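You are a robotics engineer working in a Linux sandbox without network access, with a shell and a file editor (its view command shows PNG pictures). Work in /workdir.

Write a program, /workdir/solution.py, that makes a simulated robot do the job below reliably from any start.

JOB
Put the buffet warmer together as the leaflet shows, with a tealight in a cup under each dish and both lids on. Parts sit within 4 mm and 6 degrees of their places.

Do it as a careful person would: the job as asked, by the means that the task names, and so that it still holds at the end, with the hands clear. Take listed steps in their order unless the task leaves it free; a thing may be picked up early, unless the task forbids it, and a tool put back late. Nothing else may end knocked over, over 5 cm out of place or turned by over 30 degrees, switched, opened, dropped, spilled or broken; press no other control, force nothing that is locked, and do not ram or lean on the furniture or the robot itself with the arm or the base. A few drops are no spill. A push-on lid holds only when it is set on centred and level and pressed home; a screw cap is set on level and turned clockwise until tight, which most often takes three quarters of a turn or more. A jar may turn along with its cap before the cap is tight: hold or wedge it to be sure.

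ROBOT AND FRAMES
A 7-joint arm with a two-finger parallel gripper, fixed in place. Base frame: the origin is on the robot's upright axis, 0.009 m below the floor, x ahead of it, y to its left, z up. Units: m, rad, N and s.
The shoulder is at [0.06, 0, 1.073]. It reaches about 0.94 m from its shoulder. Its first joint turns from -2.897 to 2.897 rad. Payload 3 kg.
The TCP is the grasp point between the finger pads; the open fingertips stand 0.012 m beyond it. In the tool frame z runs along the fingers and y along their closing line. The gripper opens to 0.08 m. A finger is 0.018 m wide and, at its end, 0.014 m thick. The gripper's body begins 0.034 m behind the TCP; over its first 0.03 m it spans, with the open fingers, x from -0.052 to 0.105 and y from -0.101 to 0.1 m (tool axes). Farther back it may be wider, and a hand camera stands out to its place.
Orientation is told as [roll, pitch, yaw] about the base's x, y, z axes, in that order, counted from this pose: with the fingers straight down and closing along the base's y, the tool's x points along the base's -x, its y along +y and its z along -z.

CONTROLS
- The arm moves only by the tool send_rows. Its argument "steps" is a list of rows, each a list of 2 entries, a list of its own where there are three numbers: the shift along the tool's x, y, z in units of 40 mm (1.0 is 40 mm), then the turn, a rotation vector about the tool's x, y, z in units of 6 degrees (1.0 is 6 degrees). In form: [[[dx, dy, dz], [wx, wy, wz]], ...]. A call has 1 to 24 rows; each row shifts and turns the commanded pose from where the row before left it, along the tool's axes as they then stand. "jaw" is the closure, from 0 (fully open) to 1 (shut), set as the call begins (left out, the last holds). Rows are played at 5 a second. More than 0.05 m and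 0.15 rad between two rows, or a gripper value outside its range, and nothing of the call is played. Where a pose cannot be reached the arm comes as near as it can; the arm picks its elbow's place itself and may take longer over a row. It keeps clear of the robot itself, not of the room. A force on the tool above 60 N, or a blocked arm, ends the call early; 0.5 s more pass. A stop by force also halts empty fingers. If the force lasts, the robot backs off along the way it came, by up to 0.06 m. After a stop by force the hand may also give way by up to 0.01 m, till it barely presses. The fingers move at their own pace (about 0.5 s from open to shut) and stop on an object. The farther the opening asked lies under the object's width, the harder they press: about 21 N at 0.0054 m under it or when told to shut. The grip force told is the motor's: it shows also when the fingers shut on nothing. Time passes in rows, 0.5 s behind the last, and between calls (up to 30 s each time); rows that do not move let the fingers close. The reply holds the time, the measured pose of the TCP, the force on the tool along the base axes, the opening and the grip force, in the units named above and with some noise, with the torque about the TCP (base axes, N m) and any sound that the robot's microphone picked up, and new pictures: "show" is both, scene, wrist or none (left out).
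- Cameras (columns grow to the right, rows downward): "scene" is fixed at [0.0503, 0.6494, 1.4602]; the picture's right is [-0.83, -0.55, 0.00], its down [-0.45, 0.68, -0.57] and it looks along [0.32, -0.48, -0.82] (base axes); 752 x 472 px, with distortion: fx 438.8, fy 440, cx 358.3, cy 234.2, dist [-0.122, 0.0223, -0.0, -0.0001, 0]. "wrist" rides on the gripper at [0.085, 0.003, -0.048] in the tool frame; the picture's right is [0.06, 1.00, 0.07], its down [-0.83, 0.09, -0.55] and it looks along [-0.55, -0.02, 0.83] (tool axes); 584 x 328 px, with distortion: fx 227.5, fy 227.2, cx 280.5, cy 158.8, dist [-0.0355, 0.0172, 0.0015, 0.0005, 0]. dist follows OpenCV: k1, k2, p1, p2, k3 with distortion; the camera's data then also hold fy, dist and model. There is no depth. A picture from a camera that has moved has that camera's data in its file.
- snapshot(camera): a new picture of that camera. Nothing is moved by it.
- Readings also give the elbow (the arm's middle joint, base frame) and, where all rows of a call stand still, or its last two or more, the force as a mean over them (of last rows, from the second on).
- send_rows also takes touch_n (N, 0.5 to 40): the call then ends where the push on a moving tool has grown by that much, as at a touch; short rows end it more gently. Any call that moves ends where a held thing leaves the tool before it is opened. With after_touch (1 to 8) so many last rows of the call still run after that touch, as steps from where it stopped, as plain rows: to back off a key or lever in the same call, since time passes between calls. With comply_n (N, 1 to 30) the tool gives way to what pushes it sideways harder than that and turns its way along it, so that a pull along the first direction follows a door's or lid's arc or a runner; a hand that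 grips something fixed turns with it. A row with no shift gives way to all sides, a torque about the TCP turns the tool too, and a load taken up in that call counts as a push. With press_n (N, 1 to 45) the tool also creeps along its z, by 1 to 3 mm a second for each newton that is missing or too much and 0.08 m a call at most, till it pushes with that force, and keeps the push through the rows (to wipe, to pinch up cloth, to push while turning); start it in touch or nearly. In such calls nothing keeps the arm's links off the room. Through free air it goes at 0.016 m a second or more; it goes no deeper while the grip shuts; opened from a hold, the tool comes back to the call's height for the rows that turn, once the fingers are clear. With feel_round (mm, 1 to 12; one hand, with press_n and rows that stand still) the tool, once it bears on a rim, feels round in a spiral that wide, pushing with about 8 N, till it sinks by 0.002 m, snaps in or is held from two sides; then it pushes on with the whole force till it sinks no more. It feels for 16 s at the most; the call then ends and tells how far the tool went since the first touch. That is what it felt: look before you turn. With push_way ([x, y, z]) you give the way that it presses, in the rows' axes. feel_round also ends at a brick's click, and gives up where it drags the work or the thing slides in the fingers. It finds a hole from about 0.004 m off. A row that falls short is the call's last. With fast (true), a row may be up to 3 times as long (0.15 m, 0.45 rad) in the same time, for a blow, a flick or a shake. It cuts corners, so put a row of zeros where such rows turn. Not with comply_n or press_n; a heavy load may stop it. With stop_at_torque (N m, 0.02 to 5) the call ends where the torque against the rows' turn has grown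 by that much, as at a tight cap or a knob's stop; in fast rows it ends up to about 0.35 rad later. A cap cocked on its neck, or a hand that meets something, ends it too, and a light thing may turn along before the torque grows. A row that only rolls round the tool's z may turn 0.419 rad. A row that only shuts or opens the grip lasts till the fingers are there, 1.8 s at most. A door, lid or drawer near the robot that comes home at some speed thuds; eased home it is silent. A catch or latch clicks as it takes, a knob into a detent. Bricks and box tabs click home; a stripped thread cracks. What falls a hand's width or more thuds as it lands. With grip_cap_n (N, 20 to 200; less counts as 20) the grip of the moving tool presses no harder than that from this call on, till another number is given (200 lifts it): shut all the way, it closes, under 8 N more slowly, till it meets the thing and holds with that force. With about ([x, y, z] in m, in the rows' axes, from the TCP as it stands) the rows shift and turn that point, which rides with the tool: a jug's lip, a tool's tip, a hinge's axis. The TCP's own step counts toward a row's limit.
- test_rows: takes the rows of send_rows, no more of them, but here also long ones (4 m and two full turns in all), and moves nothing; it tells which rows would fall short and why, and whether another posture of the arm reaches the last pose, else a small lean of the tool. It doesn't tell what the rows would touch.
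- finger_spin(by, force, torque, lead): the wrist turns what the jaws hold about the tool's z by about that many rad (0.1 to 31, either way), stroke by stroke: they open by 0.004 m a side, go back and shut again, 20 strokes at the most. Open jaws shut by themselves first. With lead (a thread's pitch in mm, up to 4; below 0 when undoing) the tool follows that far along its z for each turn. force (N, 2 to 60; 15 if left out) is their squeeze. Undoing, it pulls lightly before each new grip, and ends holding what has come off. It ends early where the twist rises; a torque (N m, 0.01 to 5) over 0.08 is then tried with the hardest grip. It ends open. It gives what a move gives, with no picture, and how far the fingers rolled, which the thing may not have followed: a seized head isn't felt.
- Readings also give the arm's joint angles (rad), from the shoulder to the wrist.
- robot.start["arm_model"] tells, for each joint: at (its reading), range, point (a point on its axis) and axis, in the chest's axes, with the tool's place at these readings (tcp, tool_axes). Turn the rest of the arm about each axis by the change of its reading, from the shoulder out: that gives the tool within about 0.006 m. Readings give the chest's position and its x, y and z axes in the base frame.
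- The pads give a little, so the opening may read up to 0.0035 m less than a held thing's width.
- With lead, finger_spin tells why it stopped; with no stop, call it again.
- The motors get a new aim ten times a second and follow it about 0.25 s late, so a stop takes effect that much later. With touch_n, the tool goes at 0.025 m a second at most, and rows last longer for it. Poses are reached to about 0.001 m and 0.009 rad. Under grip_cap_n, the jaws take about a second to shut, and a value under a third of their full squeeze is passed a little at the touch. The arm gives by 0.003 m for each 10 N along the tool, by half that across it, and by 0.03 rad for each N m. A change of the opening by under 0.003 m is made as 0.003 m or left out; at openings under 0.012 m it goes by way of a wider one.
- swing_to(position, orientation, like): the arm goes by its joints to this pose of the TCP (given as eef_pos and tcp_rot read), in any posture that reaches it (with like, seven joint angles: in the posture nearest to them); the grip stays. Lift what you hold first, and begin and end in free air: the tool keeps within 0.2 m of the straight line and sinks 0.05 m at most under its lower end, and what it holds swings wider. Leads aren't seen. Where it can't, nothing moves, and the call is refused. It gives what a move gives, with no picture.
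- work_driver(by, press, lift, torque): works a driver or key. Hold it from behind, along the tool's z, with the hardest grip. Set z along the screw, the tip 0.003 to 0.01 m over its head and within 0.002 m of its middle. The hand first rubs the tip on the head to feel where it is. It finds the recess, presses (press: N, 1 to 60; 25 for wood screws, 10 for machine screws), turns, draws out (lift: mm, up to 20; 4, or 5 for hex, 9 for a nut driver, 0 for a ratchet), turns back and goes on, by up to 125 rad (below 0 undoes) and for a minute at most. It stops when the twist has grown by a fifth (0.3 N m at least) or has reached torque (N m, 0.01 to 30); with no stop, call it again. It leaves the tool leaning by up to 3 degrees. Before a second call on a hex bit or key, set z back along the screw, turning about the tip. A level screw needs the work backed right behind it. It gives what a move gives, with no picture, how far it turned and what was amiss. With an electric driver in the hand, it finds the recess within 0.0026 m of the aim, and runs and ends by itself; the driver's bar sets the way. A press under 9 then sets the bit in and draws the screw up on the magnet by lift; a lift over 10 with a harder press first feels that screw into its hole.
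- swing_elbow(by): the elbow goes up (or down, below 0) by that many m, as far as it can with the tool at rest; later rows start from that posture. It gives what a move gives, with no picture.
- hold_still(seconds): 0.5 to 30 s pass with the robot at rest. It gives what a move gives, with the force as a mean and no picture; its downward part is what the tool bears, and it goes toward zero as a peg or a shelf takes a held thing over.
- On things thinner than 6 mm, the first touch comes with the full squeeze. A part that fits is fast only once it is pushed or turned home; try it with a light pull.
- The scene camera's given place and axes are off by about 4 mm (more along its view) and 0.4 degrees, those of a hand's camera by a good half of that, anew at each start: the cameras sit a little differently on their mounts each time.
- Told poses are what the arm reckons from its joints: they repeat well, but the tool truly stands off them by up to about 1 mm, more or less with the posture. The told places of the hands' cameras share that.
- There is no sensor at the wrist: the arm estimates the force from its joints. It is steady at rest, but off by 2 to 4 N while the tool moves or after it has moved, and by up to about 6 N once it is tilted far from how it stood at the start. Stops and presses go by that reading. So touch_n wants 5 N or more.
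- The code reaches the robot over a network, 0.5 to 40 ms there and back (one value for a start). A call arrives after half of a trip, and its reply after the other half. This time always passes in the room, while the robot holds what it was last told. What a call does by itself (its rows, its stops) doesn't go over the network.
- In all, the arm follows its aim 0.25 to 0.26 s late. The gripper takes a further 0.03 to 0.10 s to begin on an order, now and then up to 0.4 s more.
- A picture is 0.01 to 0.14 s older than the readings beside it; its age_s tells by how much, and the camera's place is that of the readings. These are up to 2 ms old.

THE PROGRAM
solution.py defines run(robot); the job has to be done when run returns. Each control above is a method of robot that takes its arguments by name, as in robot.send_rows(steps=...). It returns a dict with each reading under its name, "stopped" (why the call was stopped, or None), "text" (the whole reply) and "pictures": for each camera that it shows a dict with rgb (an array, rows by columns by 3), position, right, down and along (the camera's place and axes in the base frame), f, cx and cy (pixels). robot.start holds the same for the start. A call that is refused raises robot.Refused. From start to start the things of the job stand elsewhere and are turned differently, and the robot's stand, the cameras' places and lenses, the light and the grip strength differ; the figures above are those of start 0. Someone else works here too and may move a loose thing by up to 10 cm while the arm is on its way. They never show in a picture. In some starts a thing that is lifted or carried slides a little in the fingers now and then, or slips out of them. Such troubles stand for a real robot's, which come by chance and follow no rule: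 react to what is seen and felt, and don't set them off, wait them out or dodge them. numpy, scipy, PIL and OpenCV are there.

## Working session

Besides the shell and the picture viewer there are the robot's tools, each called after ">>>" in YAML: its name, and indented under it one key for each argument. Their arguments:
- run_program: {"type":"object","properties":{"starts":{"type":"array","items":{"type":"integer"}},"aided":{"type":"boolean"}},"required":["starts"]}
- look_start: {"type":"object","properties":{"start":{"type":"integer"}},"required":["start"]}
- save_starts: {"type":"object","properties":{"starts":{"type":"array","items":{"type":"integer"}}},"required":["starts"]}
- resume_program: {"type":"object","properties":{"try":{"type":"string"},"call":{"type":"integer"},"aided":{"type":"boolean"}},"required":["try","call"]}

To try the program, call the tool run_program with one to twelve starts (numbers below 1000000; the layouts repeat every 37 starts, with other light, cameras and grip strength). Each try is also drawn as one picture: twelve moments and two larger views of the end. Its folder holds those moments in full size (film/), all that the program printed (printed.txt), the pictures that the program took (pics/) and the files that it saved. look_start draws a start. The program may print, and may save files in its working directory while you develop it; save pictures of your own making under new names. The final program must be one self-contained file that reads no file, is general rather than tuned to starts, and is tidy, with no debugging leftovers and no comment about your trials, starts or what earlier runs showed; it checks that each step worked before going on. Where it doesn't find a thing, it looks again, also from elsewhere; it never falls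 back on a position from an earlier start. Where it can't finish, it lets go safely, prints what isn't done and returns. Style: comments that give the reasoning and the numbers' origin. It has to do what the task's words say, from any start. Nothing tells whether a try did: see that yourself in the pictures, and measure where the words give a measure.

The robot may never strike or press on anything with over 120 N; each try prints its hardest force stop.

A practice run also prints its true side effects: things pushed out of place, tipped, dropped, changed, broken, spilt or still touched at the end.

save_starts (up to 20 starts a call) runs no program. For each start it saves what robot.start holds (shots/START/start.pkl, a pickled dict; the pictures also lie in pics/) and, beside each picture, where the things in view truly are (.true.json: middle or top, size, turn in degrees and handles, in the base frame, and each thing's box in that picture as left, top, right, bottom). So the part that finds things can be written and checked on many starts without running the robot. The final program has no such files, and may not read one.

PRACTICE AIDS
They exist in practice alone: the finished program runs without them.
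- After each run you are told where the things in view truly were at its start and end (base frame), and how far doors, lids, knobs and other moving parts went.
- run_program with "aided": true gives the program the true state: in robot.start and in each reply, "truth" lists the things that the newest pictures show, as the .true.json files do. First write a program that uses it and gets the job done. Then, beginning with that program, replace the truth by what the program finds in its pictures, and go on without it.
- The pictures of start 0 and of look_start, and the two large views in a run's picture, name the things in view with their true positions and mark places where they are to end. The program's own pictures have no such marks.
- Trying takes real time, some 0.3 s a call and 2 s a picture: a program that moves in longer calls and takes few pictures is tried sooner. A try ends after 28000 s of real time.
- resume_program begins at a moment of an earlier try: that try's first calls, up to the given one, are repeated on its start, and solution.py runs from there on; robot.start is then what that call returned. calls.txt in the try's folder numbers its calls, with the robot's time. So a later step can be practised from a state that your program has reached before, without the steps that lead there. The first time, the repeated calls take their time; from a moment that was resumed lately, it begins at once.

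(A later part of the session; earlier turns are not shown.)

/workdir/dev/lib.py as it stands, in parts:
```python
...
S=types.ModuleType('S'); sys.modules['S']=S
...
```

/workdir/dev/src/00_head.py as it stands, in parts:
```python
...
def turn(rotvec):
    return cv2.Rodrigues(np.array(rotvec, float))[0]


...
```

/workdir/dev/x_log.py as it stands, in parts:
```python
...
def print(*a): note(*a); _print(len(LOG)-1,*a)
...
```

```bash
cd /workdir/dev; cat src/60_scene.py src/70_job.py; cat x_log.py build.sh
```

```text
# ------------------------------------------------------------ keeping track

# Large parts come first, since they hide small ones and rule out look-alikes.
KIT = {"base": 1, "frame": 1, "panel": 2, "dish": 2, "lid": 2, "tealight": 2, "cup": 2}
USUAL_TABLE = 0.74      # where the search for the table's height begins
SEEN = 0.55             # a part that is there shows 0.7 to 0.95 of its edges, clutter up to 0.45

# Doubts for `fit`: a part that is free, one that lies level, and one that has only slid a little.
FREE = np.repeat([4 * MM, 0.1], 3)
LEVEL = np.array([0.01, 0.01, 0.01, 0.001, 0.001, 0.05])
SLID = np.array([1.5 * MM, 1.5 * MM, 0.05 * MM, 2e-4, 2e-4, 0.01])


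class Scene:
    """Knows where the parts are, and moves the camera about to find out."""

    def __init__(self, arm):
        self.arm = arm
        self.mount = Mount(3 * MM, 0.005)
        self.loose = []
        self.placed = []        # the base, and what has been seen to sit in its seat
        self.table = USUAL_TABLE
        self.scale = 0.96

    @property
    def parts(self):
        return self.placed + self.loose

    def others(self, part):
        return [other for other in self.parts if other is not part]

    def missing(self, name):
        return KIT[name] - sum(part.name == name for part in self.parts)

    def picture(self):
        self.arm.play([], 2, show="wrist")
        fingers = [Part("finger", self.arm.pose @ upright(side * self.arm.opening / 2 * Y, yaw))
                   for side, yaw in ((1, 0), (-1, np.pi))]
        return View(self.arm.reply["pictures"]["wrist"], self.mount, fingers)

    def travel(self, goal, held=None):
        """Go up, across and down. A load is carried low, so that it has not far to fall."""
        arm = self.arm
        load = arm.pose.inv() @ held.skin() if held else np.zeros((0, 3))
        height = Planner(arm, self.table, self.others(held)).travel_height(arm.pose, goal, load)
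        # The empty hand also stays over anything that may have been moved: panels stand 0.12 m tall.
        height = max(height, 0 if held else self.table + 0.16)
        pace = dict(stride=0.025, twist=0.09) if held else {}
        for pose in (arm.pose.at_height(height), goal.at_height(height)):
            arm.go(pose, **pace)
        if not held:
            arm.unwind()
        arm.go(goal, **pace, **({} if goal.p[2] > self.table + 0.16 and not held else {"touch_n": 8}))

    def look(self, target, yaw, height=0.19, back=0.5, lean=0.0, over=0.16):
        """A picture from `height` above the target and `back` times that short of it.

        The wish gives way to the arm's reach, and the tool stays `over` the table.
        """
        out = bearing(target - self.arm.shoulder)
        hand = hand_pose(target, out + np.clip(wrap(yaw - out - 0.8) + 0.8, -1.6, 3.2), lean)
        eye = target + height * (Z - back * heading(self.arm.spin(hand)))
        hand = hand.shifted(eye - hand @ self.arm.camera)
        hand = hand.at_height(max(hand.p[2], self.table + over))
        for _ in range(20):
            if self.arm.strain(hand) < 0.5:
                break
            # The arm works best about 0.6 m from its axis.
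            offset = (hand.p - self.arm.shoulder) * (1, 1, 0)
            hand = hand.shifted(0.015 * unit(offset) * np.sign(0.6 - norm(offset)))
        self.travel(hand.at_height(Planner(self.arm, self.table, self.parts).travel_height(hand, hand)))
        return self.picture()

    def track(self, part, views, doubt=FREE):
        """Fit a part from where it is thought to be, and keep the result if the views bear it out."""
        others, best, pose = self.others(part), SEEN, None
        # Rims have two edges 3 mm apart; a fit that has taken one for the other is begun anew.
        for nudge in np.vstack([np.zeros(3), np.diag(doubt[:3]), -np.diag(doubt[:3])]):
            trial = part.moved_to(part.pose.shifted(0.75 * nudge))
            fit([trial], views, others, doubt)
            share = support(trial, views, others) or 0
            if share > best:
                best, pose = share, trial.pose
            if best > 0.85:
                break
        part.pose = pose or part.pose
        part.share=best if pose else share
        return pose is not None

    def is_possible(self, part):
        """A part can be neither in the table nor in another part, but dishes and cups are hollow."""
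        skin = part.skin()
        for other in self.others(part):
            if other.name == part.name and norm(other.middle() - part.middle()) < 12 * MM:
                return False
            if other.name not in ("dish", "cup") and other.blocks(skin, skin, -1.5 * MM).mean() > 0.15:
                return False
        return skin[:, 2].min() > self.table - 5 * MM

    def search(self, name, volume, turns, heights):
        """Add the missing parts of a kind that stand out in the volume and that its views bear out."""
        if not self.missing(name):
            return
        rated = []
        for score, part in volume.candidates(name, self.scale, turns, heights, 7):
            fit([part], volume.views, self.parts, FREE)
            share = support(part, volume.views, self.parts) or 0
            # Search scores run like the support, but a good 0.1 lower.
            if share > SEEN and score + share > 1.05:
                rated.append((score + share, part))
        for _, part in sorted(rated, key=lambda entry: -entry[0]):
            if self.missing(name) and self.is_possible(part):
                (self.placed if name == "base" else self.loose).append(part)

    def search_table(self, volume):
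        """Search for parts that stand on the table or a board; small ones may lie on a board's edge."""
        for name in KIT:
            leans = (0,) if SHAPES[name].period else (0, 0.3)
            self.search(name, volume, stances(name, leans), (0, 0.003, 0.006, 0.009))

    def base_guesses(self):
        """Rough places of the base: first from the fixed camera, then from a sweep of the hand's."""
        def best_in(view, count):
            volume = Volume([view], upright(self.arm.shoulder).at_height(USUAL_TABLE), (1, 1), 5 * MM)
            # In one view, height and size cannot be told apart; only the place counts here.
            for score, part in volume.candidates("base", self.scale, stances("base", cell=5 * MM),
                                                 (-0.04, -0.02, 0, 0.02, 0.04), count):
                ray = part.pose.p - view.pose.p
                if score > 0.45:
                    yield upright(view.pose.p + ray * (USUAL_TABLE - view.pose.p[2]) / ray[2], part.pose.yaw)

        yield from best_in(View(self.arm.robot.start["pictures"]["scene"], Mount(4 * MM, 0.007)), 1)
        for way in (0.7, 0, -0.7, -1.4, 1.4, 2.1):
            self.travel(hand_pose(self.arm.shoulder + 0.45 * heading(way), way))
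            yield from best_in(self.picture(), 1)

    def overview(self, base, over=0.16):
        """Views of the base and of both its sides. Turning and leaning the hand shows how the camera sits."""
        out = bearing(base.p - self.arm.shoulder)
        out += wrap(base.yaw + np.pi / 2 - out, np.pi)
        middle = upright(base.p, out)
        # ahead of the base, to its left, the hand's yaw, the camera's height, the hand's lean
        stations = ((-0.08, 0.36, 0, 0.33, 0), (0, 0.35, -1.5, 0.33, 0), (0, 0, -1.5, 0.25, 0.25),
                    (-0.08, 0, 0, 0.33, 0), (0, 0, 0, 0.27, -0.35), (-0.08, -0.33, 0, 0.33, 0),
                    (0, -0.33, 1.5, 0.33, 0), (0, 0, 1.5, 0.25, 0.25), (-0.05, 0, 3.0, 0.27, 0))
        return [self.look(middle @ (ahead, left, 0), out + yaw, height, 0.5 + 0.7 * lean, lean, over)
                for ahead, left, yaw, height, lean in stations]

    def survey(self):
        """Find the base, calibrate the camera on it and find the other parts beside it."""
        for guess in self.base_guesses():
            views = self.overview(guess)
            (_, base), = Volume(views, guess, (0.22, 0.16)).candidates(
                "base", self.scale, stances("base"), np.arange(-0.04, 0.04, 0.003), 1)
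            fit([base], views, [], LEVEL, (9, 8, 7, 6, 5, 5, 4, 4, 3, 3, 2, 1.5), calibrate=True)
            if (support(base, views, []) or 0) > 0.65:
                self.placed, self.table, self.scale = [base], base.pose.p[2], base.scale
                self.search_table(Volume(views, upright(base.pose.p, base.pose.yaw), (0.7, 0.35)))
                large = [part for part in self.parts if part.shape.period]
                fit(large, views, self.parts, np.r_[LEVEL, np.tile(FREE, len(large) - 1)], calibrate=True)
                self.table, self.scale = base.pose.p[2], base.scale
                for part in self.parts:
                    part.scale = self.scale
                return
            self.mount.error = np.zeros(6)
        raise Setback("the warmer's base is nowhere to be seen")

    def shift_warmer(self, part, before):
        """One of the placed parts has been found to have moved: the others went with it."""
        motion = part.pose @ before.inv()
        for other in self.placed:
            if other is not part:
                other.pose = motion @ other.pose

    def recheck(self, views, spot):
        """Forget the loose parts near a spot that are not where they were."""
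        for part in list(self.loose):
            if norm((part.pose.p - spot)[:2]) < 0.15 and not self.track(part, views):
                self.loose.remove(part)

    def take_stock(self, spot):
        """After a surprise: look all round the spot, and then farther, for whatever has moved."""
        spot = np.r_[spot[:2], self.table]
        out = bearing(spot - self.arm.shoulder)
        views = [self.look(spot, out + yaw, 0.29, 0.45, over=0.23) for yaw in (-1.5, 0, 1.5, 3.0)]
        self.recheck(views, spot)
        volume = Volume(views, upright(spot), (0.22, 0.22))
        self.search_table(volume)
        for name, leans in product(KIT, ((0,), (0.15, 0.3))):
            self.search(name, volume, stances(name, leans), np.arange(0, 0.135, 0.006))
        if any(map(self.missing, KIT)):
            base = self.placed[0].pose
            views += self.overview(base, 0.23)
            self.search_table(Volume(views, upright(base.p, base.yaw), (0.7, 0.35)))


# ---------------------------------------------------------------- building

MOST_SETBACKS = 12

# How far a part may sit off its grip, along and about the tool's axes. Flat pads leave it free
# only in their own plane; a dish also sags in its pinch, and a round knob may roll.
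IN_HAND = {name: np.array([2 * MM, 0.3 * MM, 2 * MM, 0.003, 0.05, 0.003]) for name in KIT}
IN_HAND["frame"] = np.array([2 * MM, 0.3 * MM, 2 * MM, 0.01, 0.05, 0.003])
IN_HAND["dish"] = np.array([2 * MM, 1 * MM, 2 * MM, 0.07, 0.05, 0.01])
IN_HAND["lid"] = np.array([2 * MM, 0.5 * MM, 2 * MM, 0.02, 0.05, 0.05])


class Builder:
    """Takes the leaflet's steps in their order, and repeats one until it is seen to have worked."""

    def __init__(self, robot):
        self.arm = Arm(robot)
        self.scene = Scene(self.arm)
        self.tried = []         # grips that have failed in this step

    def lacking(self, step):
        return step.count - sum(part.name == step.name for part in self.scene.placed)

    def free_seats(self, step):
        """The empty seats of a step, each with the part that carries it."""
        placed = self.scene.placed
        seats = {upright(carrier.at(*place), carrier.pose.yaw + step.yaw): carrier
                 for carrier in placed if carrier.name == step.carrier for place in step.places}
        return {seat: carrier for seat, carrier in seats.items()
                if not any(part.name == step.name and norm(part.pose.p - seat.p) < 0.02 for part in placed)}

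    def accept(self, step, part):
        """Count a part as placed if it sits in a seat, well within the 4 mm and 6 degrees asked."""
        for seat in self.free_seats(step):
            off = part.middle() - part.moved_to(seat).middle()
            askew = abs(wrap(part.pose.yaw - seat.yaw, np.pi)) if part.shape.period else 0
            # A part that hangs on a rim or a tab stands at least 4 mm higher at one side.
            uneven = np.ptp(part.shape.skin[:, :2] @ part.pose.R[2, :2])
            if norm(off[:2]) < 3.2 * MM and abs(off[2]) < 2.5 * MM and askew < 0.06 and uneven < 3 * MM:
                self.scene.loose.remove(part)
                self.scene.placed.append(part)
                self.tried = []
                return True
        return False

    def plan(self, step, parts):
        best = None
        for part in parts:
            planner = Planner(self.arm, self.scene.table, self.scene.others(part))
            bound = best.cost if best else np.inf
            best = planner.best(step, part, self.free_seats(step), self.tried, bound) or best
        if not best:
            raise Setback(f"no {step.name} is in sight and within reach")
        return best

    def approach(self, step):
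        """Choose a part and measure it from close by, from beside the grip and from over it."""
        arm, scene = self.arm, self.scene
        part, grip, *_ = self.plan(step, [part for part in scene.loose if part.name == step.name])
        self.focus = part
        yaw = arm.spin(part.pose @ grip.hand)
        aside = yaw - np.copysign(1.4, yaw - bearing(part.pose.p - arm.shoulder) - 0.8)
        arm.grip(FULL_OPENING)
        if not scene.track(part, [scene.look(part.middle(), way) for way in (aside, yaw)]):
            raise Setback(f"the {part.name} is no longer where it was")
        return part

    def pick(self, plan):
        arm, scene = self.arm, self.scene
        part, grip = plan.part, plan.grip
        arm.grip(grip.opening)
        # The last look is taken with the fingertips 25 mm over the part.
        rise = part.skin()[:, 2].max() - (part.pose @ grip.hand).p[2] + 37 * MM
        scene.travel((part.pose @ grip.hand).shifted(rise * Z))
        if not scene.track(part, [scene.picture()], SLID):
            raise Setback(f"the {part.name} has been moved")
        hand = part.pose @ grip.hand
        self.tried.append(hand)
        up = unit(Z - hand.R[:, 1] * hand.R[2, 1])
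        near = hand.shifted((rise - 20 * MM) * up)
        arm.go(near, touch_n=8)
        arm.settle(near, near.p)
        arm.move(hand, stride=0.004, touch_n=6)
        if norm(arm.pose.p - hand.p) > 4 * MM:
            raise Setback(f"the hand met something on its way to the {part.name}")
        # A tealight is wax in thin foil; the rest is steel.
        arm.grip(0, 6, grip_cap_n=25 if part.name == "tealight" else 60)
        if not 0.6 * grip.width < arm.opening < grip.width + 4 * MM:
            raise Setback(f"the fingers missed the {part.name}")
        # The pads centre the part and turn it square to themselves; other errors stay.
        error = hand.inv() @ arm.pose
        self.hold = (grip.hand @ Pose(error.p * (1, 0, 1), turn(rotvec(error.R) * Y))).inv()
        arm.held_width = arm.opening
        try:
            arm.go(arm.pose.shifted(25 * MM * Z), stride=0.006)
        finally:
            part.pose = arm.pose @ self.hold

    def sight_in(self, part, carrier):
        """See the held part and what it goes onto in one picture, so that the camera's errors cancel."""
        arm, scene = self.arm, self.scene
        view = scene.picture()
        arm.check_hold()
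        seen = part.moved_to(arm.pose @ self.hold)
        fit([seen], [view], scene.others(part), IN_HAND[part.name], (9, 7, 5, 4, 3, 2, 1.5), about=arm.pose)
        if (support(seen, [view], scene.others(part)) or 0) > SEEN:
            self.hold = arm.pose.inv() @ seen.pose
        part.pose = arm.pose @ self.hold
        before = carrier.pose
        if scene.track(carrier, [view], SLID) and carrier.name in ("base", "frame"):
            scene.shift_warmer(carrier, before)

    def set_down(self, step, plan):
        arm, scene, part = self.arm, self.scene, plan.part
        carrier = min(self.free_seats(step).items(), key=lambda item: norm(item[0].p - plan.seat.p))[1]
        place = upright(carrier.pose.p, carrier.pose.yaw).inv() @ plan.seat
        entry, drop = step.entry * MM * part.scale, fall(step, plan.grip, part.scale)
        scene.travel((plan.seat @ self.hold.inv()).shifted((entry + 25 * MM) * Z), part)
        # Should the part catch on its seat's edge, aim a little to each side in turn.
        for aside in MM * np.array([(0, 0, 0), (0, 0, 0), (0, 1.5, 0), (0, -1.5, 0), (2, 0, 0), (-2, 0, 0)]):
            if not aside.any():
                arm.go((plan.seat @ self.hold.inv()).shifted((entry + 25 * MM) * Z), stride=0.01)
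                self.sight_in(part, carrier)
            seat = upright(carrier.pose.p, carrier.pose.yaw) @ place @ Pose(aside)
            over = seat.shifted((entry + 4 * MM) * Z)
            arm.move(over @ self.hold.inv(), touch_n=8)
            arm.settle(over @ self.hold.inv(), over.p)
            arm.check_hold()
            arm.move(arm.pose.shifted((drop - entry - 7 * MM) * Z), stride=0.003, touch_n=6)
            part.pose = arm.pose @ self.hold
            arm.check_hold()
            if part.pose.p[2] - seat.p[2] < drop + 3.5 * MM:
                break
            arm.go(arm.pose.shifted((over.p[2] - part.pose.p[2]) * Z), stride=0.006)
        else:
            arm.move(arm.pose.shifted((drop - entry - 7 * MM) * Z), stride=0.003, touch_n=6)
        self.let_go()
        part.pose = seat
        return carrier

    def let_go(self):
        """Open just enough to be clear of the part, and rise slowly until the fingers are past it."""
        arm = self.arm
        arm.held_width = 0
        arm.grip(arm.opening + 10 * MM, 4)
        arm.move(arm.pose.shifted(0.04 * Z), stride=0.01)

    def inspect(self, step, part, carrier):
        arm, scene = self.arm, self.scene
        yaw = arm.spin(arm.pose)
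        aside = yaw - np.copysign(1.4, yaw - bearing(part.pose.p - arm.shoulder) - 0.8)
        scene.travel(arm.pose.at_height(max(arm.pose.p[2], scene.table + 0.17)))
        arm.grip(FULL_OPENING)
        views = [scene.look(part.middle(), way) for way in (yaw, aside)]
        before = carrier.pose
        if carrier.name in ("base", "frame") and scene.track(carrier, views, SLID):
            scene.shift_warmer(carrier, before)
        if not (scene.track(part, views) and self.accept(step, part)):
            raise Setback(f"the {part.name} does not sit right")

    def add_one(self, step):
        part = self.approach(step)
        if not self.accept(step, part):
            plan = self.plan(step, [part])
            self.pick(plan)
            self.inspect(step, part, self.set_down(step, plan))

    def recover(self):
        arm = self.arm
        if arm.held_width:
            self.focus.pose = arm.pose @ self.hold
        if arm.reply["grasp_force"] > 5 and arm.opening > MM:
            arm.move(arm.pose.at_height(self.scene.table + 14 * MM), touch_n=6)
            self.let_go()
        arm.held_width = 0
        arm.move(arm.pose.at_height(self.scene.table + 0.23), stride=0.015)
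        arm.grip(FULL_OPENING)
        arm.unwind()
        self.scene.take_stock(self.focus.pose.p)

    def build(self):
        self.scene.survey()
        self.focus = self.scene.placed[0]
        setbacks = 0
        while any(map(self.lacking, STEPS)):
            try:
                self.add_one(next(filter(self.lacking, STEPS)))
            except Setback as why:
                setbacks += 1
                if setbacks > MOST_SETBACKS:
                    raise
                print(f"Looking again: {why}.")
                self.recover()


def run(robot):
    builder = Builder(robot)
    try:
        builder.build()
        print("The buffet warmer is complete.")
    except (Setback, robot.Refused) as why:
        left = ", ".join(f"{builder.lacking(step)} x {step.name}" for step in STEPS if builder.lacking(step))
        print(f"Stopped, because {why}. Not in place: {left}.")

# ---- dev logging
import pickle,time,traceback
np.set_printoptions(suppress=True,linewidth=200,precision=4)
NAMES={'warmer base':'base','top frame':'frame','side panel':'panel','burner cup':'cup','tealight':'tealight','small steel dish':'dish','small steel lid':'lid'}
LOG=[]; EV=[]; TXT=[]
def note(*a): TXT.append('%3d '%(len(LOG)-1)+' '.join(str(x) for x in a))
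def strip(r): return {**r,'pictures':{k:{a:b for a,b in p.items() if a!='rgb'} for k,p in r.get('pictures',{}).items()}}
def mm(v): return (np.asarray(v)*1000).round(1).tolist()
def dump(p): return (p.name,p.pose.p,p.pose.R,p.scale)
def vs_truth(p):
    T=[t for t in (LOG[-1][2].get('truth') or []) if NAMES.get(t['name'])==p.name]
    if not T: return ''
    t=min(T,key=lambda t:norm(t['centre']-p.middle())); return 'err %s tilt %.1f/%d'%(mm(p.middle()-t['centre']),np.degrees(p.pose.tilt),t['tilt'])
class Spy:
    def __init__(s,r): s.r=r; s.start=r.start; s.Refused=r.Refused; LOG.append(('start',{},strip(r.start)))
    def __getattr__(s,n):
        def f(**k):
            r=getattr(s.r,n)(**k); LOG.append((n,k,strip(r)))
            if r['stopped'] or n!='send_rows': note('  ',n,(r['stopped'] or '')[:70],r['eef_pos'],r['contact_force'],r['gripper_width'])
            return r
        return f
def wrap_method(cls,name):
    def deco(f):
        old=getattr(cls,name); setattr(cls,name,lambda s,*a,**k:f(old,s,*a,**k))
    return deco
@wrap_method(Scene,'picture')
def _(old,s):
    v=old(s); v.n=len(LOG)-1; return v
@wrap_method(Scene,'track')
def _(old,s,p,V,*a,**k):
    b=dump(p); ok=old(s,p,V,*a,**k); EV.append(('track',[v.n for v in V],b,dump(p),[dump(q) for q in s.others(p)],s.mount.error,a,ok,p.share))
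    note('track',p.name,len(V),'ok' if ok else 'FAIL','%.2f'%p.share,mm(p.pose.p-b[1]),vs_truth(p)); return ok
@wrap_method(Scene,'survey')
def _(old,s):
    old(s); note('survey',mm(s.mount.error),'scale %.4f table %.4f'%(s.scale,s.table),[n for n in KIT if s.missing(n)])
@wrap_method(Scene,'take_stock')
def _(old,s,*a):
    note('STOCK'); EV.append(('stock',len(LOG),a,[dump(q) for q in s.placed],[dump(q) for q in s.loose],s.mount.error)); old(s,*a); note('stock: missing',[n for n in KIT if s.missing(n)])
@wrap_method(Builder,'pick')
def _(old,s,plan,*a):
    h=plan.part.pose@plan.grip.hand
    note('PICK',plan.part.name,'cost %.2f'%plan.cost,mm(plan.grip.hand.p),'lean',np.degrees(split_turn(plan.grip.hand.R)[1]).round(),'q',s.arm.posture(h)[0].round(2)); r=old(s,plan,*a); note('  held',s.arm.opening,s.arm.reply['grasp_force'],s.arm.joints); return r
@wrap_method(Builder,'sight_in')
def _(old,s,p,*a):
    b=s.hold; r=old(s,p,*a); d=s.hold@b.inv(); EV.append(('hand',[len(LOG)-1],dump(p.moved_to(s.arm.pose@b)),dump(p),[dump(q) for q in s.scene.others(p)],s.scene.mount.error))
    note('  in hand',mm(d.p),np.degrees(rotvec(d.R)).round(1),'foot',mm(s.hold.p-b.p),s.arm.opening,vs_truth(p),'before',vs_truth(p.moved_to(s.arm.pose@b))); return r
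@wrap_method(Builder,'accept')
def _(old,s,st,p):
    for seat in s.free_seats(st):
        if norm(seat.p-p.pose.p)<.03: note('  seat',p.name,mm(seat.R.T@(p.middle()-p.moved_to(seat).middle())),'tilt %.1f yaw %.1f'%(np.degrees(p.pose.tilt),np.degrees(wrap(p.pose.yaw-seat.yaw,np.pi))))
    return old(s,st,p)
_run=run; _print=print
def print(*a): note(*a); _print(len(LOG)-1,*a)
def run(robot):
    t=time.process_time()
    try: _run(Spy(robot))
    except Exception: _print(traceback.format_exc()[-700:])
    note('cpu',time.process_time()-t); pickle.dump((LOG,EV),open('log.pkl','wb')); open('notes.txt','w').write('\n'.join(TXT)+'\n')
#!/bin/bash
# usage: build.sh [extra files]
cd /workdir/dev; cat src/*.py "$@" > ../solution.py; python3 -m py_compile ../solution.py && wc -l ../solution.py
```

```bash
cd /workdir/dev; cat lib.py; cat > hist.py <<'EOF'
import sys,pickle,numpy as np
from lib import *
run=sys.argv[1]; a,b=int(sys.argv[2]),int(sys.argv[3])
LOG,EV=pickle.load(open(f'/workdir/runs/{run}/log.pkl','rb'))
base0=None; last=None
for n,(nm,k,r) in enumerate(LOG):
    T=r.get('truth') or []
    B=[t for t in T if t['name']=='warmer base']
    if B and base0 is None: base0=B[0]; print(base0)
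    if not a<=n<=b or not T: continue
    yaw=np.radians(base0['turn'] if 'turn' in base0 else base0['yaw']); R=S.turn(yaw*S.Z)
    out=[]
    for t in T:
        d=R.T@(np.array(t['centre'])-base0['centre'])*1000
        if abs(d[0])<150 and abs(d[1])<75 and t['name'] in sys.argv[4].split(','): out.append('%s %s t%d'%(t['name'].split()[-1],d.round(1).tolist(),t['tilt']))
    s=' | '.join(sorted(out))
    if s!=last: print(n,(R.T@(np.array(r['eef_pos'])-base0['centre'])*1000).round(1),r['gripper_width'],s)
    last=s
EOF
python3 hist.py 009_start9 240 345 "warmer base,top frame,side panel,small steel dish"
```

```text
import glob,types,sys,os
S=types.ModuleType('S'); sys.modules['S']=S
D=os.path.dirname(os.path.abspath(__file__))
for f in sorted(glob.glob(D+'/src/*.py')): exec(compile(open(f).read(),f,'exec'),S.__dict__)
from S import *
from vis import tile,gam,rect,tool
import pickle,json
def draw(view,parts,others=None,k=2,g=.7,match=True,crop=None):
    im=cv2.resize(gam(view.rgb,g),None,fx=k,fy=k,interpolation=cv2.INTER_CUBIC)
    P=[]
    for s in sight(parts,[view],parts if others is None else others):
        px=view.project(s.points()); s.match(2.5); P.append(px)
        for p,m,u in zip(px,s.miss,s.sure):
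            col=(0,255,0) if abs(m)<.4 and u>.3 else (255,255,0) if abs(m)<.9 and u>.3 else (255,0,0) if u>.3 else (0,100,255)
            cv2.circle(im,tuple(np.round(((p+.5)*k-.5)*16).astype(int)),14,col,-1,cv2.LINE_AA,4)
    if crop and P:
        c=(np.vstack(P).mean(0)*k).astype(int); x=np.clip(c[0]-crop[0]//2,0,im.shape[1]-crop[0]); y=np.clip(c[1]-crop[1]//2,0,im.shape[0]-crop[1]); im=im[y:y+crop[1],x:x+crop[0]]
    return im
NAMES={'warmer base':'base','top frame':'frame','side panel':'panel','burner cup':'cup','tealight':'tealight','small steel dish':'dish','small steel lid':'lid'}
def truth_parts(T):
    sc=[t['size'][0]/.28 for t in T if t['name']=='top frame'][0]
    return [Part(NAMES[t['name']],upright([*t['centre'][:2],t['foot_top_z'][0]],np.radians(t['yaw'])),sc) for t in T if t['name'] in NAMES]
def truth_of(s):
    T=json.load(open(f'{D}/../shots/{s}/pics/000_scene.true.json'))['things']
    for t in json.load(open(f'{D}/../shots/{s}/pics/000_wrist.true.json'))['things']:
        if not any(t['centre']==u['centre'] for u in T): T.append(t)
    return T
np.set_printoptions(suppress=True,linewidth=200,precision=4)
def tilted(T,P):
    B=[t for t in T if t['name']=='slotted board']
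    for t,p in zip([t for t in T if t['name'] in NAMES],P):
        if t['tilt']>8 and p.name in('cup','tealight'):
            c=np.mean([q.pose.p for q in P if q.name=='panel'],0); b=[q for q in P if q.name=='base'][0]
            d=b.pose.R[:,0]*np.sign((p.pose.p-c)@b.pose.R[:,0]); R=turn(np.cross(Z,d)*np.radians(t['tilt']))
            p.pose=Pose(t['centre']-R@Z*t['size'][2]/2,R)
    return P
{'name': 'warmer base', 'centre': [0.567, 0.477, 0.75], 'size': [0.262, 0.132, 0.026], 'yaw': -49.0, 'tilt': 0, 'foot_top_z': [0.737, 0.763]}
240 [ 123.9 -186.4   52. ] 0.022 base [0.0, 0.0, 0.0] t0 | panel [-117.8, 1.7, 49.0] t0 | panel [118.3, 0.5, 49.0] t0
248 [131.6  -1.  143.5] 0.0078 base [0.0, 0.0, 0.0] t0 | frame [0.7, 0.8, 139.0] t0 | panel [-117.8, 1.7, 49.0] t0 | panel [118.3, 0.5, 49.0] t0
249 [131.9  -1.2 143.3] 0.0078 base [0.0, 0.0, 0.0] t0 | frame [0.0, 0.0, 139.0] t0 | panel [-117.8, 1.7, 49.0] t0 | panel [118.3, 0.5, 49.0] t0
250 [131.9  -0.3 122. ] 0.0078 base [0.0, 0.0, 0.0] t0 | frame [-0.1, 1.4, 118.0] t0 | panel [-117.8, 1.7, 49.0] t0 | panel [118.3, 0.5, 49.0] t0
251 [130.8  -0.9 122.7] 0.0078 base [0.0, 0.0, 0.0] t0 | frame [-0.8, 0.7, 118.0] t0 | panel [-117.8, 1.7, 49.0] t0 | panel [118.3, 0.5, 49.0] t0
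252 [131.5  -1.9 121.9] 0.0078 base [0.0, 0.0, 0.0] t0 | frame [0.0, 0.0, 118.0] t0 | panel [-117.8, 1.7, 49.0] t0 | panel [118.3, 0.5, 49.0] t0
253 [131.2  -0.9 122.8] 0.0078 base [0.0, 0.0, 0.0] t0 | frame [-0.8, 0.7, 118.0] t0 | panel [-117.8, 1.7, 49.0] t0 | panel [118.3, 0.5, 49.0] t0
254 [131.8  -1.7 122. ] 0.0078 base [0.0, 0.0, 0.0] t0 | frame [0.8, -0.7, 118.0] t0 | panel [-117.8, 1.7, 49.0] t0 | panel [118.3, 0.5, 49.0] t0
255 [131.3  -0.7 122.7] 0.0078 base [0.0, 0.0, 0.0] t0 | frame [0.0, 0.0, 118.0] t0 | panel [-117.8, 1.7, 49.0] t0 | panel [118.3, 0.5, 49.0] t0
256 [131.5  -0.7 109.2] 0.0078 base [0.0, 0.0, 0.0] t0 | frame [0.7, 0.8, 105.0] t0 | panel [-117.8, 1.7, 49.0] t0 | panel [118.3, 0.5, 48.0] t0
257 [131.5  -0.7 109.2] 0.0178 base [0.0, 0.0, 0.0] t0 | frame [-0.1, 1.4, 105.0] t0 | panel [-118.4, 0.9, 49.0] t0 | panel [118.3, 0.5, 48.0] t0
286 [  8.1   0.4 197.8] 0.0118 base [0.0, 0.0, 0.0] t0 | dish [53.8, 0.9, 169.0] t1 | frame [-0.1, 1.4, 105.0] t0 | panel [-118.4, 0.9, 49.0] t0 | panel [118.3, 0.5, 48.0] t0
287 [  7.9   0.1 171. ] 0.0118 base [0.0, 0.0, 0.0] t0 | dish [53.2, 0.2, 142.0] t2 | frame [-0.1, 1.4, 105.0] t0 | panel [-118.4, 0.9, 49.0] t0 | panel [118.3, 0.5, 48.0] t0
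289 [  7.9   0.8 147.6] 0.0118 base [0.0, 0.0, 0.0] t0 | dish [53.2, 0.2, 118.0] t3 | frame [-0.1, 1.4, 105.0] t0 | panel [-118.4, 0.9, 49.0] t0 | panel [118.3, 0.5, 48.0] t0
290 [  9.1   0.6 147.3] 0.0118 base [0.0, 0.0, 0.0] t0 | dish [54.6, 0.3, 118.0] t3 | frame [-0.1, 1.4, 105.0] t0 | panel [-118.4, 0.9, 49.0] t0 | panel [118.3, 0.5, 48.0] t0
291 [  8.8   1.4 147.2] 0.0118 base [0.0, 0.0, 0.0] t0 | dish [53.8, 0.9, 118.0] t3 | frame [-0.1, 1.4, 105.0] t0 | panel [-118.4, 0.9, 49.0] t0 | panel [118.3, 0.5, 48.0] t0
292 [  8.6   1.2 148.2] 0.0118 base [0.0, 0.0, 0.0] t0 | dish [53.8, 0.9, 119.0] t3 | frame [-0.1, 1.4, 105.0] t0 | panel [-118.4, 0.9, 49.0] t0 | panel [118.3, 0.5, 48.0] t0
293 [  8.    1.5 105.9] 0.0118 base [0.0, 0.0, 0.0] t0 | dish [53.1, 1.6, 76.0] t3 | frame [-0.1, 1.4, 105.0] t0 | panel [-118.4, 0.9, 48.0] t0 | panel [118.3, 0.5, 48.0] t0
294 [  8.1   1.6 105.9] 0.0217 base [0.0, 0.0, 0.0] t0 | dish [50.2, 1.4, 72.0] t0 | frame [-4.3, 1.1, 105.0] t0 | panel [-119.2, 1.6, 49.0] t2 | panel [116.3, -0.4, 49.0] t2
295 [  7.6   1.3 145.9] 0.0217 base [0.0, 0.0, 0.0] t0 | dish [50.2, 1.4, 72.0] t0 | frame [-4.3, 1.1, 105.0] t0 | panel [-120.6, 1.5, 49.0] t2 | panel [116.3, -0.4, 49.0] t2
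334 [  6.6   2.6 194.7] 0.0118 base [0.0, 0.0, 0.0] t0 | dish [50.2, 1.4, 72.0] t0 | dish [52.3, 2.2, 166.0] t2 | frame [-4.3, 1.1, 105.0] t0 | panel [-120.6, 1.5, 49.0] t2 | panel [116.3, -0.4, 49.0] t2
335 [  6.8   2.5 195.6] 0.0118 base [0.0, 0.0, 0.0] t0 | dish [50.2, 1.4, 72.0] t0 | dish [52.3, 2.2, 167.0] t2 | frame [-4.3, 1.1, 105.0] t0 | panel [-120.6, 1.5, 49.0] t2 | panel [116.3, -0.4, 49.0] t2
336 [  8.8   1.3 170. ] 0.0118 base [0.0, 0.0, 0.0] t0 | dish [50.2, 1.4, 72.0] t0 | dish [53.8, 0.9, 141.0] t2 | frame [-4.3, 1.1, 105.0] t0 | panel [-120.6, 1.5, 49.0] t2 | panel [116.3, -0.4, 49.0] t2
338 [  6.2  -0.1 146.6] 0.0118 base [0.0, 0.0, 0.0] t0 | dish [50.2, 1.4, 72.0] t0 | dish [51.9, -2.7, 118.0] t5 | frame [-4.3, 1.1, 105.0] t0 | panel [-119.2, 1.6, 49.0] t2 | panel [116.3, -0.4, 49.0] t2
339 [  7.1   0.4 146.9] 0.0118 base [0.0, 0.0, 0.0] t0 | dish [51.6, 1.5, 72.0] t0 | dish [52.6, -2.0, 118.0] t5 | frame [-4.3, 1.1, 105.0] t0 | panel [-119.2, 1.6, 49.0] t2 | panel [116.9, 0.4, 49.0] t2
340 [  6.5   1.2 146.4] 0.0118 base [0.0, 0.0, 0.0] t0 | dish [50.2, 1.4, 72.0] t0 | dish [52.5, -0.6, 118.0] t5 | frame [-4.3, 1.1, 105.0] t0 | panel [-119.2, 1.6, 49.0] t2 | panel [116.3, -0.4, 48.0] t2
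341 [  6.6  -0.2 147.3] 0.0118 base [0.0, 0.0, 0.0] t0 | dish [50.2, 1.4, 72.0] t0 | dish [51.9, -2.7, 118.0] t4 | frame [-4.3, 1.1, 105.0] t0 | panel [-119.2, 1.6, 49.0] t2 | panel [116.3, -0.4, 48.0] t2
343 [  7.1   0.7 146.7] 0.0118 base [0.0, 0.0, 0.0] t0 | dish [51.6, 1.5, 72.0] t0 | dish [52.6, -2.0, 118.0] t4 | frame [-3.7, 1.9, 105.0] t0 | panel [-119.2, 1.6, 49.0] t2 | panel [116.9, 0.4, 48.0] t2
344 [  6.7   0.5 144.4] 0.0118 base [0.0, 0.0, 0.0] t0 | dish [52.6, -2.0, 117.0] t6 | dish [53.2, 0.2, 72.0] t0 | frame [-1.5, 1.3, 105.0] t0 | panel [-118.4, 0.9, 49.0] t1 | panel [117.7, -0.3, 48.0] t1
345 [  9.4  -0.1 167.9] 0.0118 base [0.0, 0.0, 0.0] t0 | dish [54.6, 0.3, 72.0] t0 | dish [54.8, -2.6, 139.0] t6 | frame [-0.9, 2.1, 105.0] t0 | panel [-117.8, 1.7, 48.0] t0 | panel [118.3, 0.5, 48.0] t0
```

```bash
cd /workdir/dev; python3 hist.py 009_start7 230 640 "warmer base,top frame,side panel,small steel dish" | awk 'NR>1' | grep -E "^(25[0-9]|26[0-9]|27[0-9]|28[0-9]|33[4-7]|37[3-6]|41[2-4]|422|430|44[2-9]|45[0-9]|48[5-7]|51[5-6]|620|637) " | sed 's/base \[0.0, 0.0, 0.0\] t0 | //' | cut -c1-230; grep -n "" ../runs/009_start7/notes.txt | sed -n 55,82p | cut -c1-210
```

```text
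250 [127.3   3.5 118.5] 0.0075 frame [-0.8, 0.6, 114.0] t0 | panel [-112.8, -0.6, 47.0] t2 | panel [114.1, 2.2, 47.0] t0
251 [128.3   3.4 119.5] 0.0075 frame [0.6, 0.8, 115.0] t0 | panel [-112.8, -0.6, 47.0] t2 | panel [114.1, 2.2, 47.0] t0
252 [129.    3.8 116.9] 0.0075 frame [1.3, 1.5, 113.0] t0 | panel [-112.8, -0.6, 47.0] t2 | panel [114.1, 2.2, 47.0] t0
253 [128.5   2.9 118.5] 0.0075 frame [0.6, 0.8, 115.0] t0 | panel [-112.8, -0.6, 47.0] t2 | panel [114.1, 2.2, 47.0] t0
254 [128.2   1.8 140.5] 0.0075 frame [-0.1, 1.4, 136.0] t0 | panel [-112.8, -0.6, 47.0] t2 | panel [114.1, 2.2, 47.0] t0
255 [128.4   1.9 141.2] 0.0075 frame [-0.1, 1.4, 137.0] t0 | panel [-112.8, -0.6, 47.0] t2 | panel [114.1, 2.2, 47.0] t0
256 [128.8   0.8 118.8] 0.0075 frame [0.6, 0.8, 115.0] t0 | panel [-112.8, -0.6, 47.0] t2 | panel [114.1, 2.2, 47.0] t0
257 [129.1   1.6 116.7] 0.0075 frame [0.6, 0.8, 113.0] t0 | panel [-112.8, -0.6, 47.0] t2 | panel [114.1, 2.2, 47.0] t0
258 [128.4   0.6 118.4] 0.0075 frame [0.6, 0.8, 114.0] t0 | panel [-112.8, -0.6, 47.0] t2 | panel [114.1, 2.2, 47.0] t0
259 [129.4  -0.5 119.5] 0.0075 frame [0.9, -2.1, 115.0] t0 | panel [-112.8, -0.6, 47.0] t2 | panel [114.1, 2.2, 47.0] t0
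260 [128.6   0.5 119.2] 0.0075 frame [0.8, -0.6, 115.0] t0 | panel [-112.8, -0.6, 47.0] t2 | panel [114.1, 2.2, 47.0] t0
261 [129.   -0.3 120.2] 0.0075 frame [0.9, -2.1, 116.0] t0 | panel [-112.8, -0.6, 47.0] t2 | panel [114.1, 2.2, 47.0] t0
262 [129.1  -0.3 118.8] 0.0075 frame [0.9, -2.1, 114.0] t0 | panel [-112.8, -0.6, 47.0] t2 | panel [114.1, 2.2, 47.0] t0
263 [129.3  -0.2 117.1] 0.0075 frame [1.5, -1.3, 113.0] t0 | panel [-112.8, -0.6, 47.0] t2 | panel [114.1, 2.2, 47.0] t0
264 [129.3  -0.  118.7] 0.0075 frame [1.5, -1.3, 114.0] t0 | panel [-112.8, -0.6, 47.0] t2 | panel [114.1, 2.2, 47.0] t0
265 [129.3   2.2 119.4] 0.0075 frame [1.3, 1.5, 115.0] t0 | panel [-112.8, -0.6, 47.0] t2 | panel [114.1, 2.2, 47.0] t0
266 [129.6   2.1 106.1] 0.0075 frame [1.3, 1.5, 107.0] t3 | panel [-112.8, -0.6, 47.0] t2 | panel [114.1, 2.2, 47.0] t0
267 [129.4   2.2 115.5] 0.0075 frame [1.3, 1.5, 114.0] t1 | panel [-112.8, -0.6, 47.0] t2 | panel [114.1, 2.2, 47.0] t0
268 [127.5   0.9 119.4] 0.0075 frame [-0.6, -0.8, 116.0] t1 | panel [-112.8, -0.6, 47.0] t2 | panel [114.1, 2.2, 47.0] t0
269 [126.5   1.1 118.7] 0.0075 frame [-1.4, -0.1, 115.0] t0 | panel [-112.8, -0.6, 47.0] t2 | panel [114.1, 2.2, 47.0] t0
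270 [126.8   1.9 118.5] 0.0075 frame [-0.8, 0.6, 115.0] t0 | panel [-112.8, -0.6, 47.0] t2 | panel [114.1, 2.2, 47.0] t0
272 [127.5   0.4 118.5] 0.0075 frame [-0.6, -0.8, 115.0] t0 | panel [-112.8, -0.6, 47.0] t2 | panel [114.1, 2.2, 47.0] t0
273 [127.5   1.1 118.5] 0.0075 frame [0.0, 0.0, 115.0] t0 | panel [-112.8, -0.6, 47.0] t2 | panel [114.1, 2.2, 47.0] t0
274 [126.9   1.1 106. ] 0.0075 frame [-1.4, -0.1, 107.0] t3 | panel [-113.4, -1.4, 47.0] t1 | panel [113.4, 1.4, 47.0] t0
275 [126.8   1.3 115. ] 0.0075 frame [-1.4, -0.1, 114.0] t2 | panel [-112.8, -0.6, 47.0] t2 | panel [114.1, 2.2, 47.0] t0
276 [131.3   1.5 119.7] 0.0075 frame [2.8, 0.2, 116.0] t0 | panel [-112.8, -0.6, 47.0] t2 | panel [114.1, 2.2, 47.0] t0
277 [131.2   1.  116.7] 0.0075 frame [3.6, -0.4, 113.0] t0 | panel [-112.8, -0.6, 47.0] t2 | panel [113.4, 1.4, 47.0] t0
278 [131.3   1.1 119.1] 0.0075 frame [3.6, -0.4, 115.0] t0 | panel [-112.8, -0.6, 47.0] t2 | panel [114.1, 2.2, 47.0] t0
279 [131.8   1.4 116.7] 0.0075 frame [4.2, 0.4, 113.0] t0 | panel [-112.8, -0.6, 47.0] t2 | panel [114.1, 2.2, 47.0] t0
280 [131.8   1.3 116.7] 0.0175 frame [2.8, 0.2, 107.0] t3 | panel [-112.8, -0.6, 47.0] t2 | panel [114.1, 2.2, 47.0] t0
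334 [-127.1    1.7  120.5] 0.0075 frame [-0.2, 2.8, 115.0] t0 | panel [-114.9, -1.5, 47.0] t0 | panel [114.1, 2.2, 47.0] t0
335 [-127.4    1.6  107.5] 0.0075 frame [-0.2, 2.8, 103.0] t0 | panel [-114.3, 0.6, 47.0] t0 | panel [114.1, 2.2, 47.0] t0
336 [-127.4    1.6  107.5] 0.0175 frame [-0.2, 2.8, 102.0] t0 | panel [-115.0, -0.1, 47.0] t0 | panel [114.1, 2.2, 47.0] t0
374 [  8.3   4.  103.8] 0.0117 dish [50.7, 4.4, 72.0] t3 | frame [-0.2, 2.8, 102.0] t0 | panel [-114.3, 0.6, 47.0] t0 | panel [114.1, 2.2, 47.0] t0
375 [  8.2   3.9 103.8] 0.0217 dish [47.3, 3.4, 70.0] t0 | frame [-4.5, 2.4, 102.0] t0 | panel [-115.7, 0.5, 47.0] t2 | panel [112.7, 2.1, 47.0] t2
376 [  8.3   3.6 143.9] 0.0217 dish [47.9, 4.2, 70.0] t0 | frame [-4.5, 2.4, 102.0] t0 | panel [-115.7, 0.5, 47.0] t2 | panel [112.7, 2.1, 47.0] t2
412 [-13.9   3.8 146.7] 0.0116 dish [-57.7, 2.8, 116.0] t3 | dish [47.9, 4.2, 70.0] t0 | frame [-4.5, 2.4, 102.0] t0 | panel [-115.7, 0.5, 47.0] t2 | panel [112.7, 2.1, 47.0] t2
413 [-13.4   4.1 106.4] 0.0116 dish [-56.3, 2.9, 75.0] t3 | dish [47.3, 3.4, 70.0] t0 | frame [-4.5, 2.4, 102.0] t0 | panel [-115.7, 0.5, 47.0] t2 | panel [112.7, 2.1, 47.0] t2
414 [-13.7   3.6 145.5] 0.0116 dish [-57.0, 2.1, 114.0] t3 | dish [47.3, 3.4, 70.0] t0 | frame [-4.5, 2.4, 102.0] t0 | panel [-115.7, 0.5, 47.0] t2 | panel [112.7, 2.1, 47.0] t2
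422 [-13.4   4.7 106.5] 0.0116 dish [-57.1, 3.5, 75.0] t3 | dish [47.9, 4.2, 70.0] t0 | frame [-4.5, 2.4, 102.0] t0 | panel [-115.7, 0.5, 47.0] t2 | panel [112.7, 2.1, 47.0] t2
430 [-13.4   3.2 106.5] 0.0116 dish [-57.0, 2.1, 75.0] t3 | dish [47.9, 4.2, 70.0] t0 | frame [-4.5, 2.4, 102.0] t0 | panel [-115.7, 0.5, 47.0] t2 | panel [112.7, 2.1, 47.0] t2
442 [-15.3   4.8 106.4] 0.0116 dish [-58.5, 3.4, 75.0] t4 | dish [47.9, 4.2, 70.0] t0 | frame [-4.5, 2.4, 102.0] t0 | panel [-115.7, 0.5, 47.0] t2 | panel [112.7, 2.1, 47.0] t2
443 [-15.1   4.4 146. ] 0.0116 dish [-58.5, 3.4, 114.0] t4 | dish [47.9, 4.2, 70.0] t0 | frame [-4.5, 2.4, 102.0] t0 | panel [-115.7, 0.5, 47.0] t2 | panel [112.7, 2.1, 47.0] t2
444 [-11.3   4.6 144.5] 0.0116 dish [-55.0, 4.4, 113.0] t3 | dish [47.9, 4.2, 70.0] t0 | frame [-4.5, 2.4, 102.0] t0 | panel [-115.7, 0.5, 47.0] t2 | panel [112.7, 2.1, 47.0] t2
445 [-10.4   4.3 145.2] 0.0116 dish [-54.3, 3.8, 114.0] t3 | dish [47.9, 4.2, 70.0] t0 | frame [-4.5, 2.4, 102.0] t0 | panel [-115.7, 0.5, 47.0] t2 | panel [112.7, 2.1, 47.0] t2
446 [-11.9   3.6 145.7] 0.0116 dish [-54.9, 3.0, 115.0] t3 | dish [47.9, 4.2, 70.0] t0 | frame [-4.5, 2.4, 102.0] t0 | panel [-115.7, 0.5, 47.0] t2 | panel [112.7, 2.1, 47.0] t2
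447 [-10.6   4.  145.4] 0.0116 dish [-54.3, 3.8, 114.0] t3 | dish [47.9, 4.2, 70.0] t0 | frame [-4.5, 2.4, 102.0] t0 | panel [-115.7, 0.5, 47.0] t2 | panel [112.7, 2.1, 47.0] t2
448 [-10.9   4.2 106.5] 0.0116 dish [-54.3, 3.8, 75.0] t3 | dish [47.9, 4.2, 70.0] t0 | frame [-3.1, 2.6, 102.0] t0 | panel [-115.7, 0.5, 47.0] t2 | panel [112.7, 2.1, 47.0] t2
449 [-10.1   3.5 145.6] 0.0116 dish [-53.5, 3.1, 114.0] t3 | dish [50.7, 4.4, 70.0] t0 | frame [-0.9, 2.1, 102.0] t0 | panel [-114.3, 0.6, 47.0] t0 | panel [114.1, 2.2, 47.0] t0
450 [-10.5   4.3 106.5] 0.0116 dish [-54.3, 3.8, 75.0] t4 | dish [51.5, 3.8, 70.0] t0 | frame [-0.9, 2.1, 102.0] t0 | panel [-114.3, 0.6, 47.0] t0 | panel [114.9, 1.5, 47.0] t0
451 [-10.6   4.3 106.6] 0.0215 dish [-47.9, 3.6, 70.0] t0 | dish [59.3, 3.8, 70.0] t0 | frame [4.7, 2.5, 102.0] t0 | panel [-112.9, 0.8, 47.0] t2 | panel [116.3, 1.7, 47.0] t2
485 [-56.6  56.5  99.4] 0.0173 dish [-47.8, 2.2, 70.0] t0 | dish [58.9, 0.2, 70.0] t0 | frame [4.2, 0.4, 102.0] t0 | panel [-112.9, 0.8, 47.0] t3 | panel [116.3, 1.7, 47.0] t3
486 [-56.7  56.3  99.3] 0.0173 dish [-47.6, 0.8, 70.0] t0 | dish [58.3, -0.6, 70.0] t0 | frame [4.2, 0.4, 102.0] t0 | panel [-112.9, 0.8, 47.0] t2 | panel [116.3, 1.7, 47.0] t2
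515 [-55.8 -51.7 104.1] 0.0259 dish [-48.4, 1.4, 70.0] t0 | dish [58.3, -0.6, 70.0] t0 | frame [4.2, 0.4, 102.0] t0 | panel [-112.9, 0.8, 47.0] t2 | panel [116.3, 1.7, 47.0] t2
637 [-57.1   2.3 123.2] 0.0209 dish [-47.8, 2.2, 70.0] t0 | dish [58.9, 0.2, 70.0] t0 | frame [3.5, 1.0, 102.0] t0 | panel [-112.9, 0.8, 47.0] t2 | panel [115.5, 2.3, 47.0] t2
55:211   in hand [-0.4, 0.1, -0.3] [-0.1  0.6 -0. ] foot [0.5, 0.3, -0.3] 0.0029 err [0.5, 0.3, 0.4] tilt 0.6/0 before err [0.5, 0.1, 0.2] tilt 0.0/0
56:218    send_rows stopped in row 10: the force on the tool changed by as much as was ask [0.692, 0.2982, 0.8402] [0.7, -0.2, -0.3] 0.0029
57:227 track base 2 ok 0.93 [0.1, 0.2, 0.0] err [0.4, -0.1, 1.0] tilt 0.1/0
58:227 track panel 2 ok 0.93 [0.5, 0.4, 0.8] err [-0.1, -0.8, 0.8] tilt 0.2/0
59:227   seat panel [-0.8, 0.0, 0.7] tilt 0.2 yaw 0.1
60:233 track frame 2 ok 0.93 [-0.0, -0.1, -0.2] err [0.4, -0.8, -0.1] tilt 0.2/0
61:233 PICK frame cost 0.01 [-127.4, 0.0, 17.6] lean [0. 0. 0.] q [ 0.33  0.52  0.    2.28  0.01  0.35 -0.37]
62:237 track frame 1 ok 0.85 [-0.3, 0.2, 0.1] err [0.2, -0.6, -0.0] tilt 0.2/0
63:244   held 0.0075 47.3 [ 0.01   0.475  0.284  2.286 -0.314  0.415 -0.134]
64:247 track base 1 ok 0.86 [0.2, 0.2, -0.0] err [0.6, 0.1, 1.0] tilt 0.1/0
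65:247   in hand [0.0, 0.5, -0.6] [0.2 0.1 0.1] foot [-0.2, 0.5, -0.2] 0.0075 err [0.0, 0.1, 0.8] tilt 0.2/0 before err [0.2, -0.4, 0.6] tilt 0.2/0
66:252    send_rows stopped in row 4: the force on the tool changed by as much as was aske [0.7028, 0.2886, 0.8779] [1.2, 0.4, 0.1] 0.0075
67:255 track base 1 ok 0.83 [0.3, -0.9, -0.0] err [0.9, -0.8, 1.0] tilt 0.1/0
68:255   in hand [-0.3, -0.1, -0.2] [-0.1  0.1 -0. ] foot [-0.2, -0.1, -0.4] 0.0075 err [0.6, -0.4, 0.7] tilt 0.4/0 before err [0.3, -0.5, 0.3] tilt 0.3/0
69:257    send_rows stopped in row 3: the force on the tool changed by as much as was aske [0.7012, 0.2871, 0.8777] [1.6, 0.7, 1.0] 0.0075
70:263    send_rows stopped in row 3: the force on the tool changed by as much as was aske [0.7, 0.2858, 0.8781] [0.7, 1.8, 0.5] 0.0075
71:266    send_rows stopped in row 7: the force on the tool changed by as much as was aske [0.7019, 0.2871, 0.8671] [1.1, 1.1, -0.1] 0.0075
72:274    send_rows stopped in row 7: the force on the tool changed by as much as was aske [0.6994, 0.2885, 0.867] [0.2, -1.0, 0.3] 0.0075
73:277    send_rows stopped in row 4: the force on the tool changed by as much as was aske [0.7021, 0.2852, 0.8777] [-0.3, 0.3, -0.4] 0.0075
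74:279    send_rows stopped in row 3: the force on the tool changed by as much as was aske [0.7028, 0.2849, 0.8777] [-0.1, 0.9, -0.2] 0.0075
75:287 track base 2 ok 0.87 [-0.5, 0.5, 0.0] err [0.4, -0.4, 1.0] tilt 0.1/0
76:287 track frame 2 ok 0.91 [0.7, -1.3, 6.3] err [0.5, -1.0, 0.7] tilt 2.6/3
77:287   seat frame [-3.5, 0.2, 6.3] tilt 2.6 yaw 0.2
78:287 Looking again: the frame does not sit right.
79:289 STOCK
80:299 track frame 4 ok 0.91 [0.1, 0.2, 0.2] err [0.6, -0.8, 0.9] tilt 2.7/3
81:299 stock: missing []
82:305 track frame 2 ok 0.92 [-0.2, -0.1, -0.1] err [0.4, -1.0, 0.8] tilt 2.6/3
```

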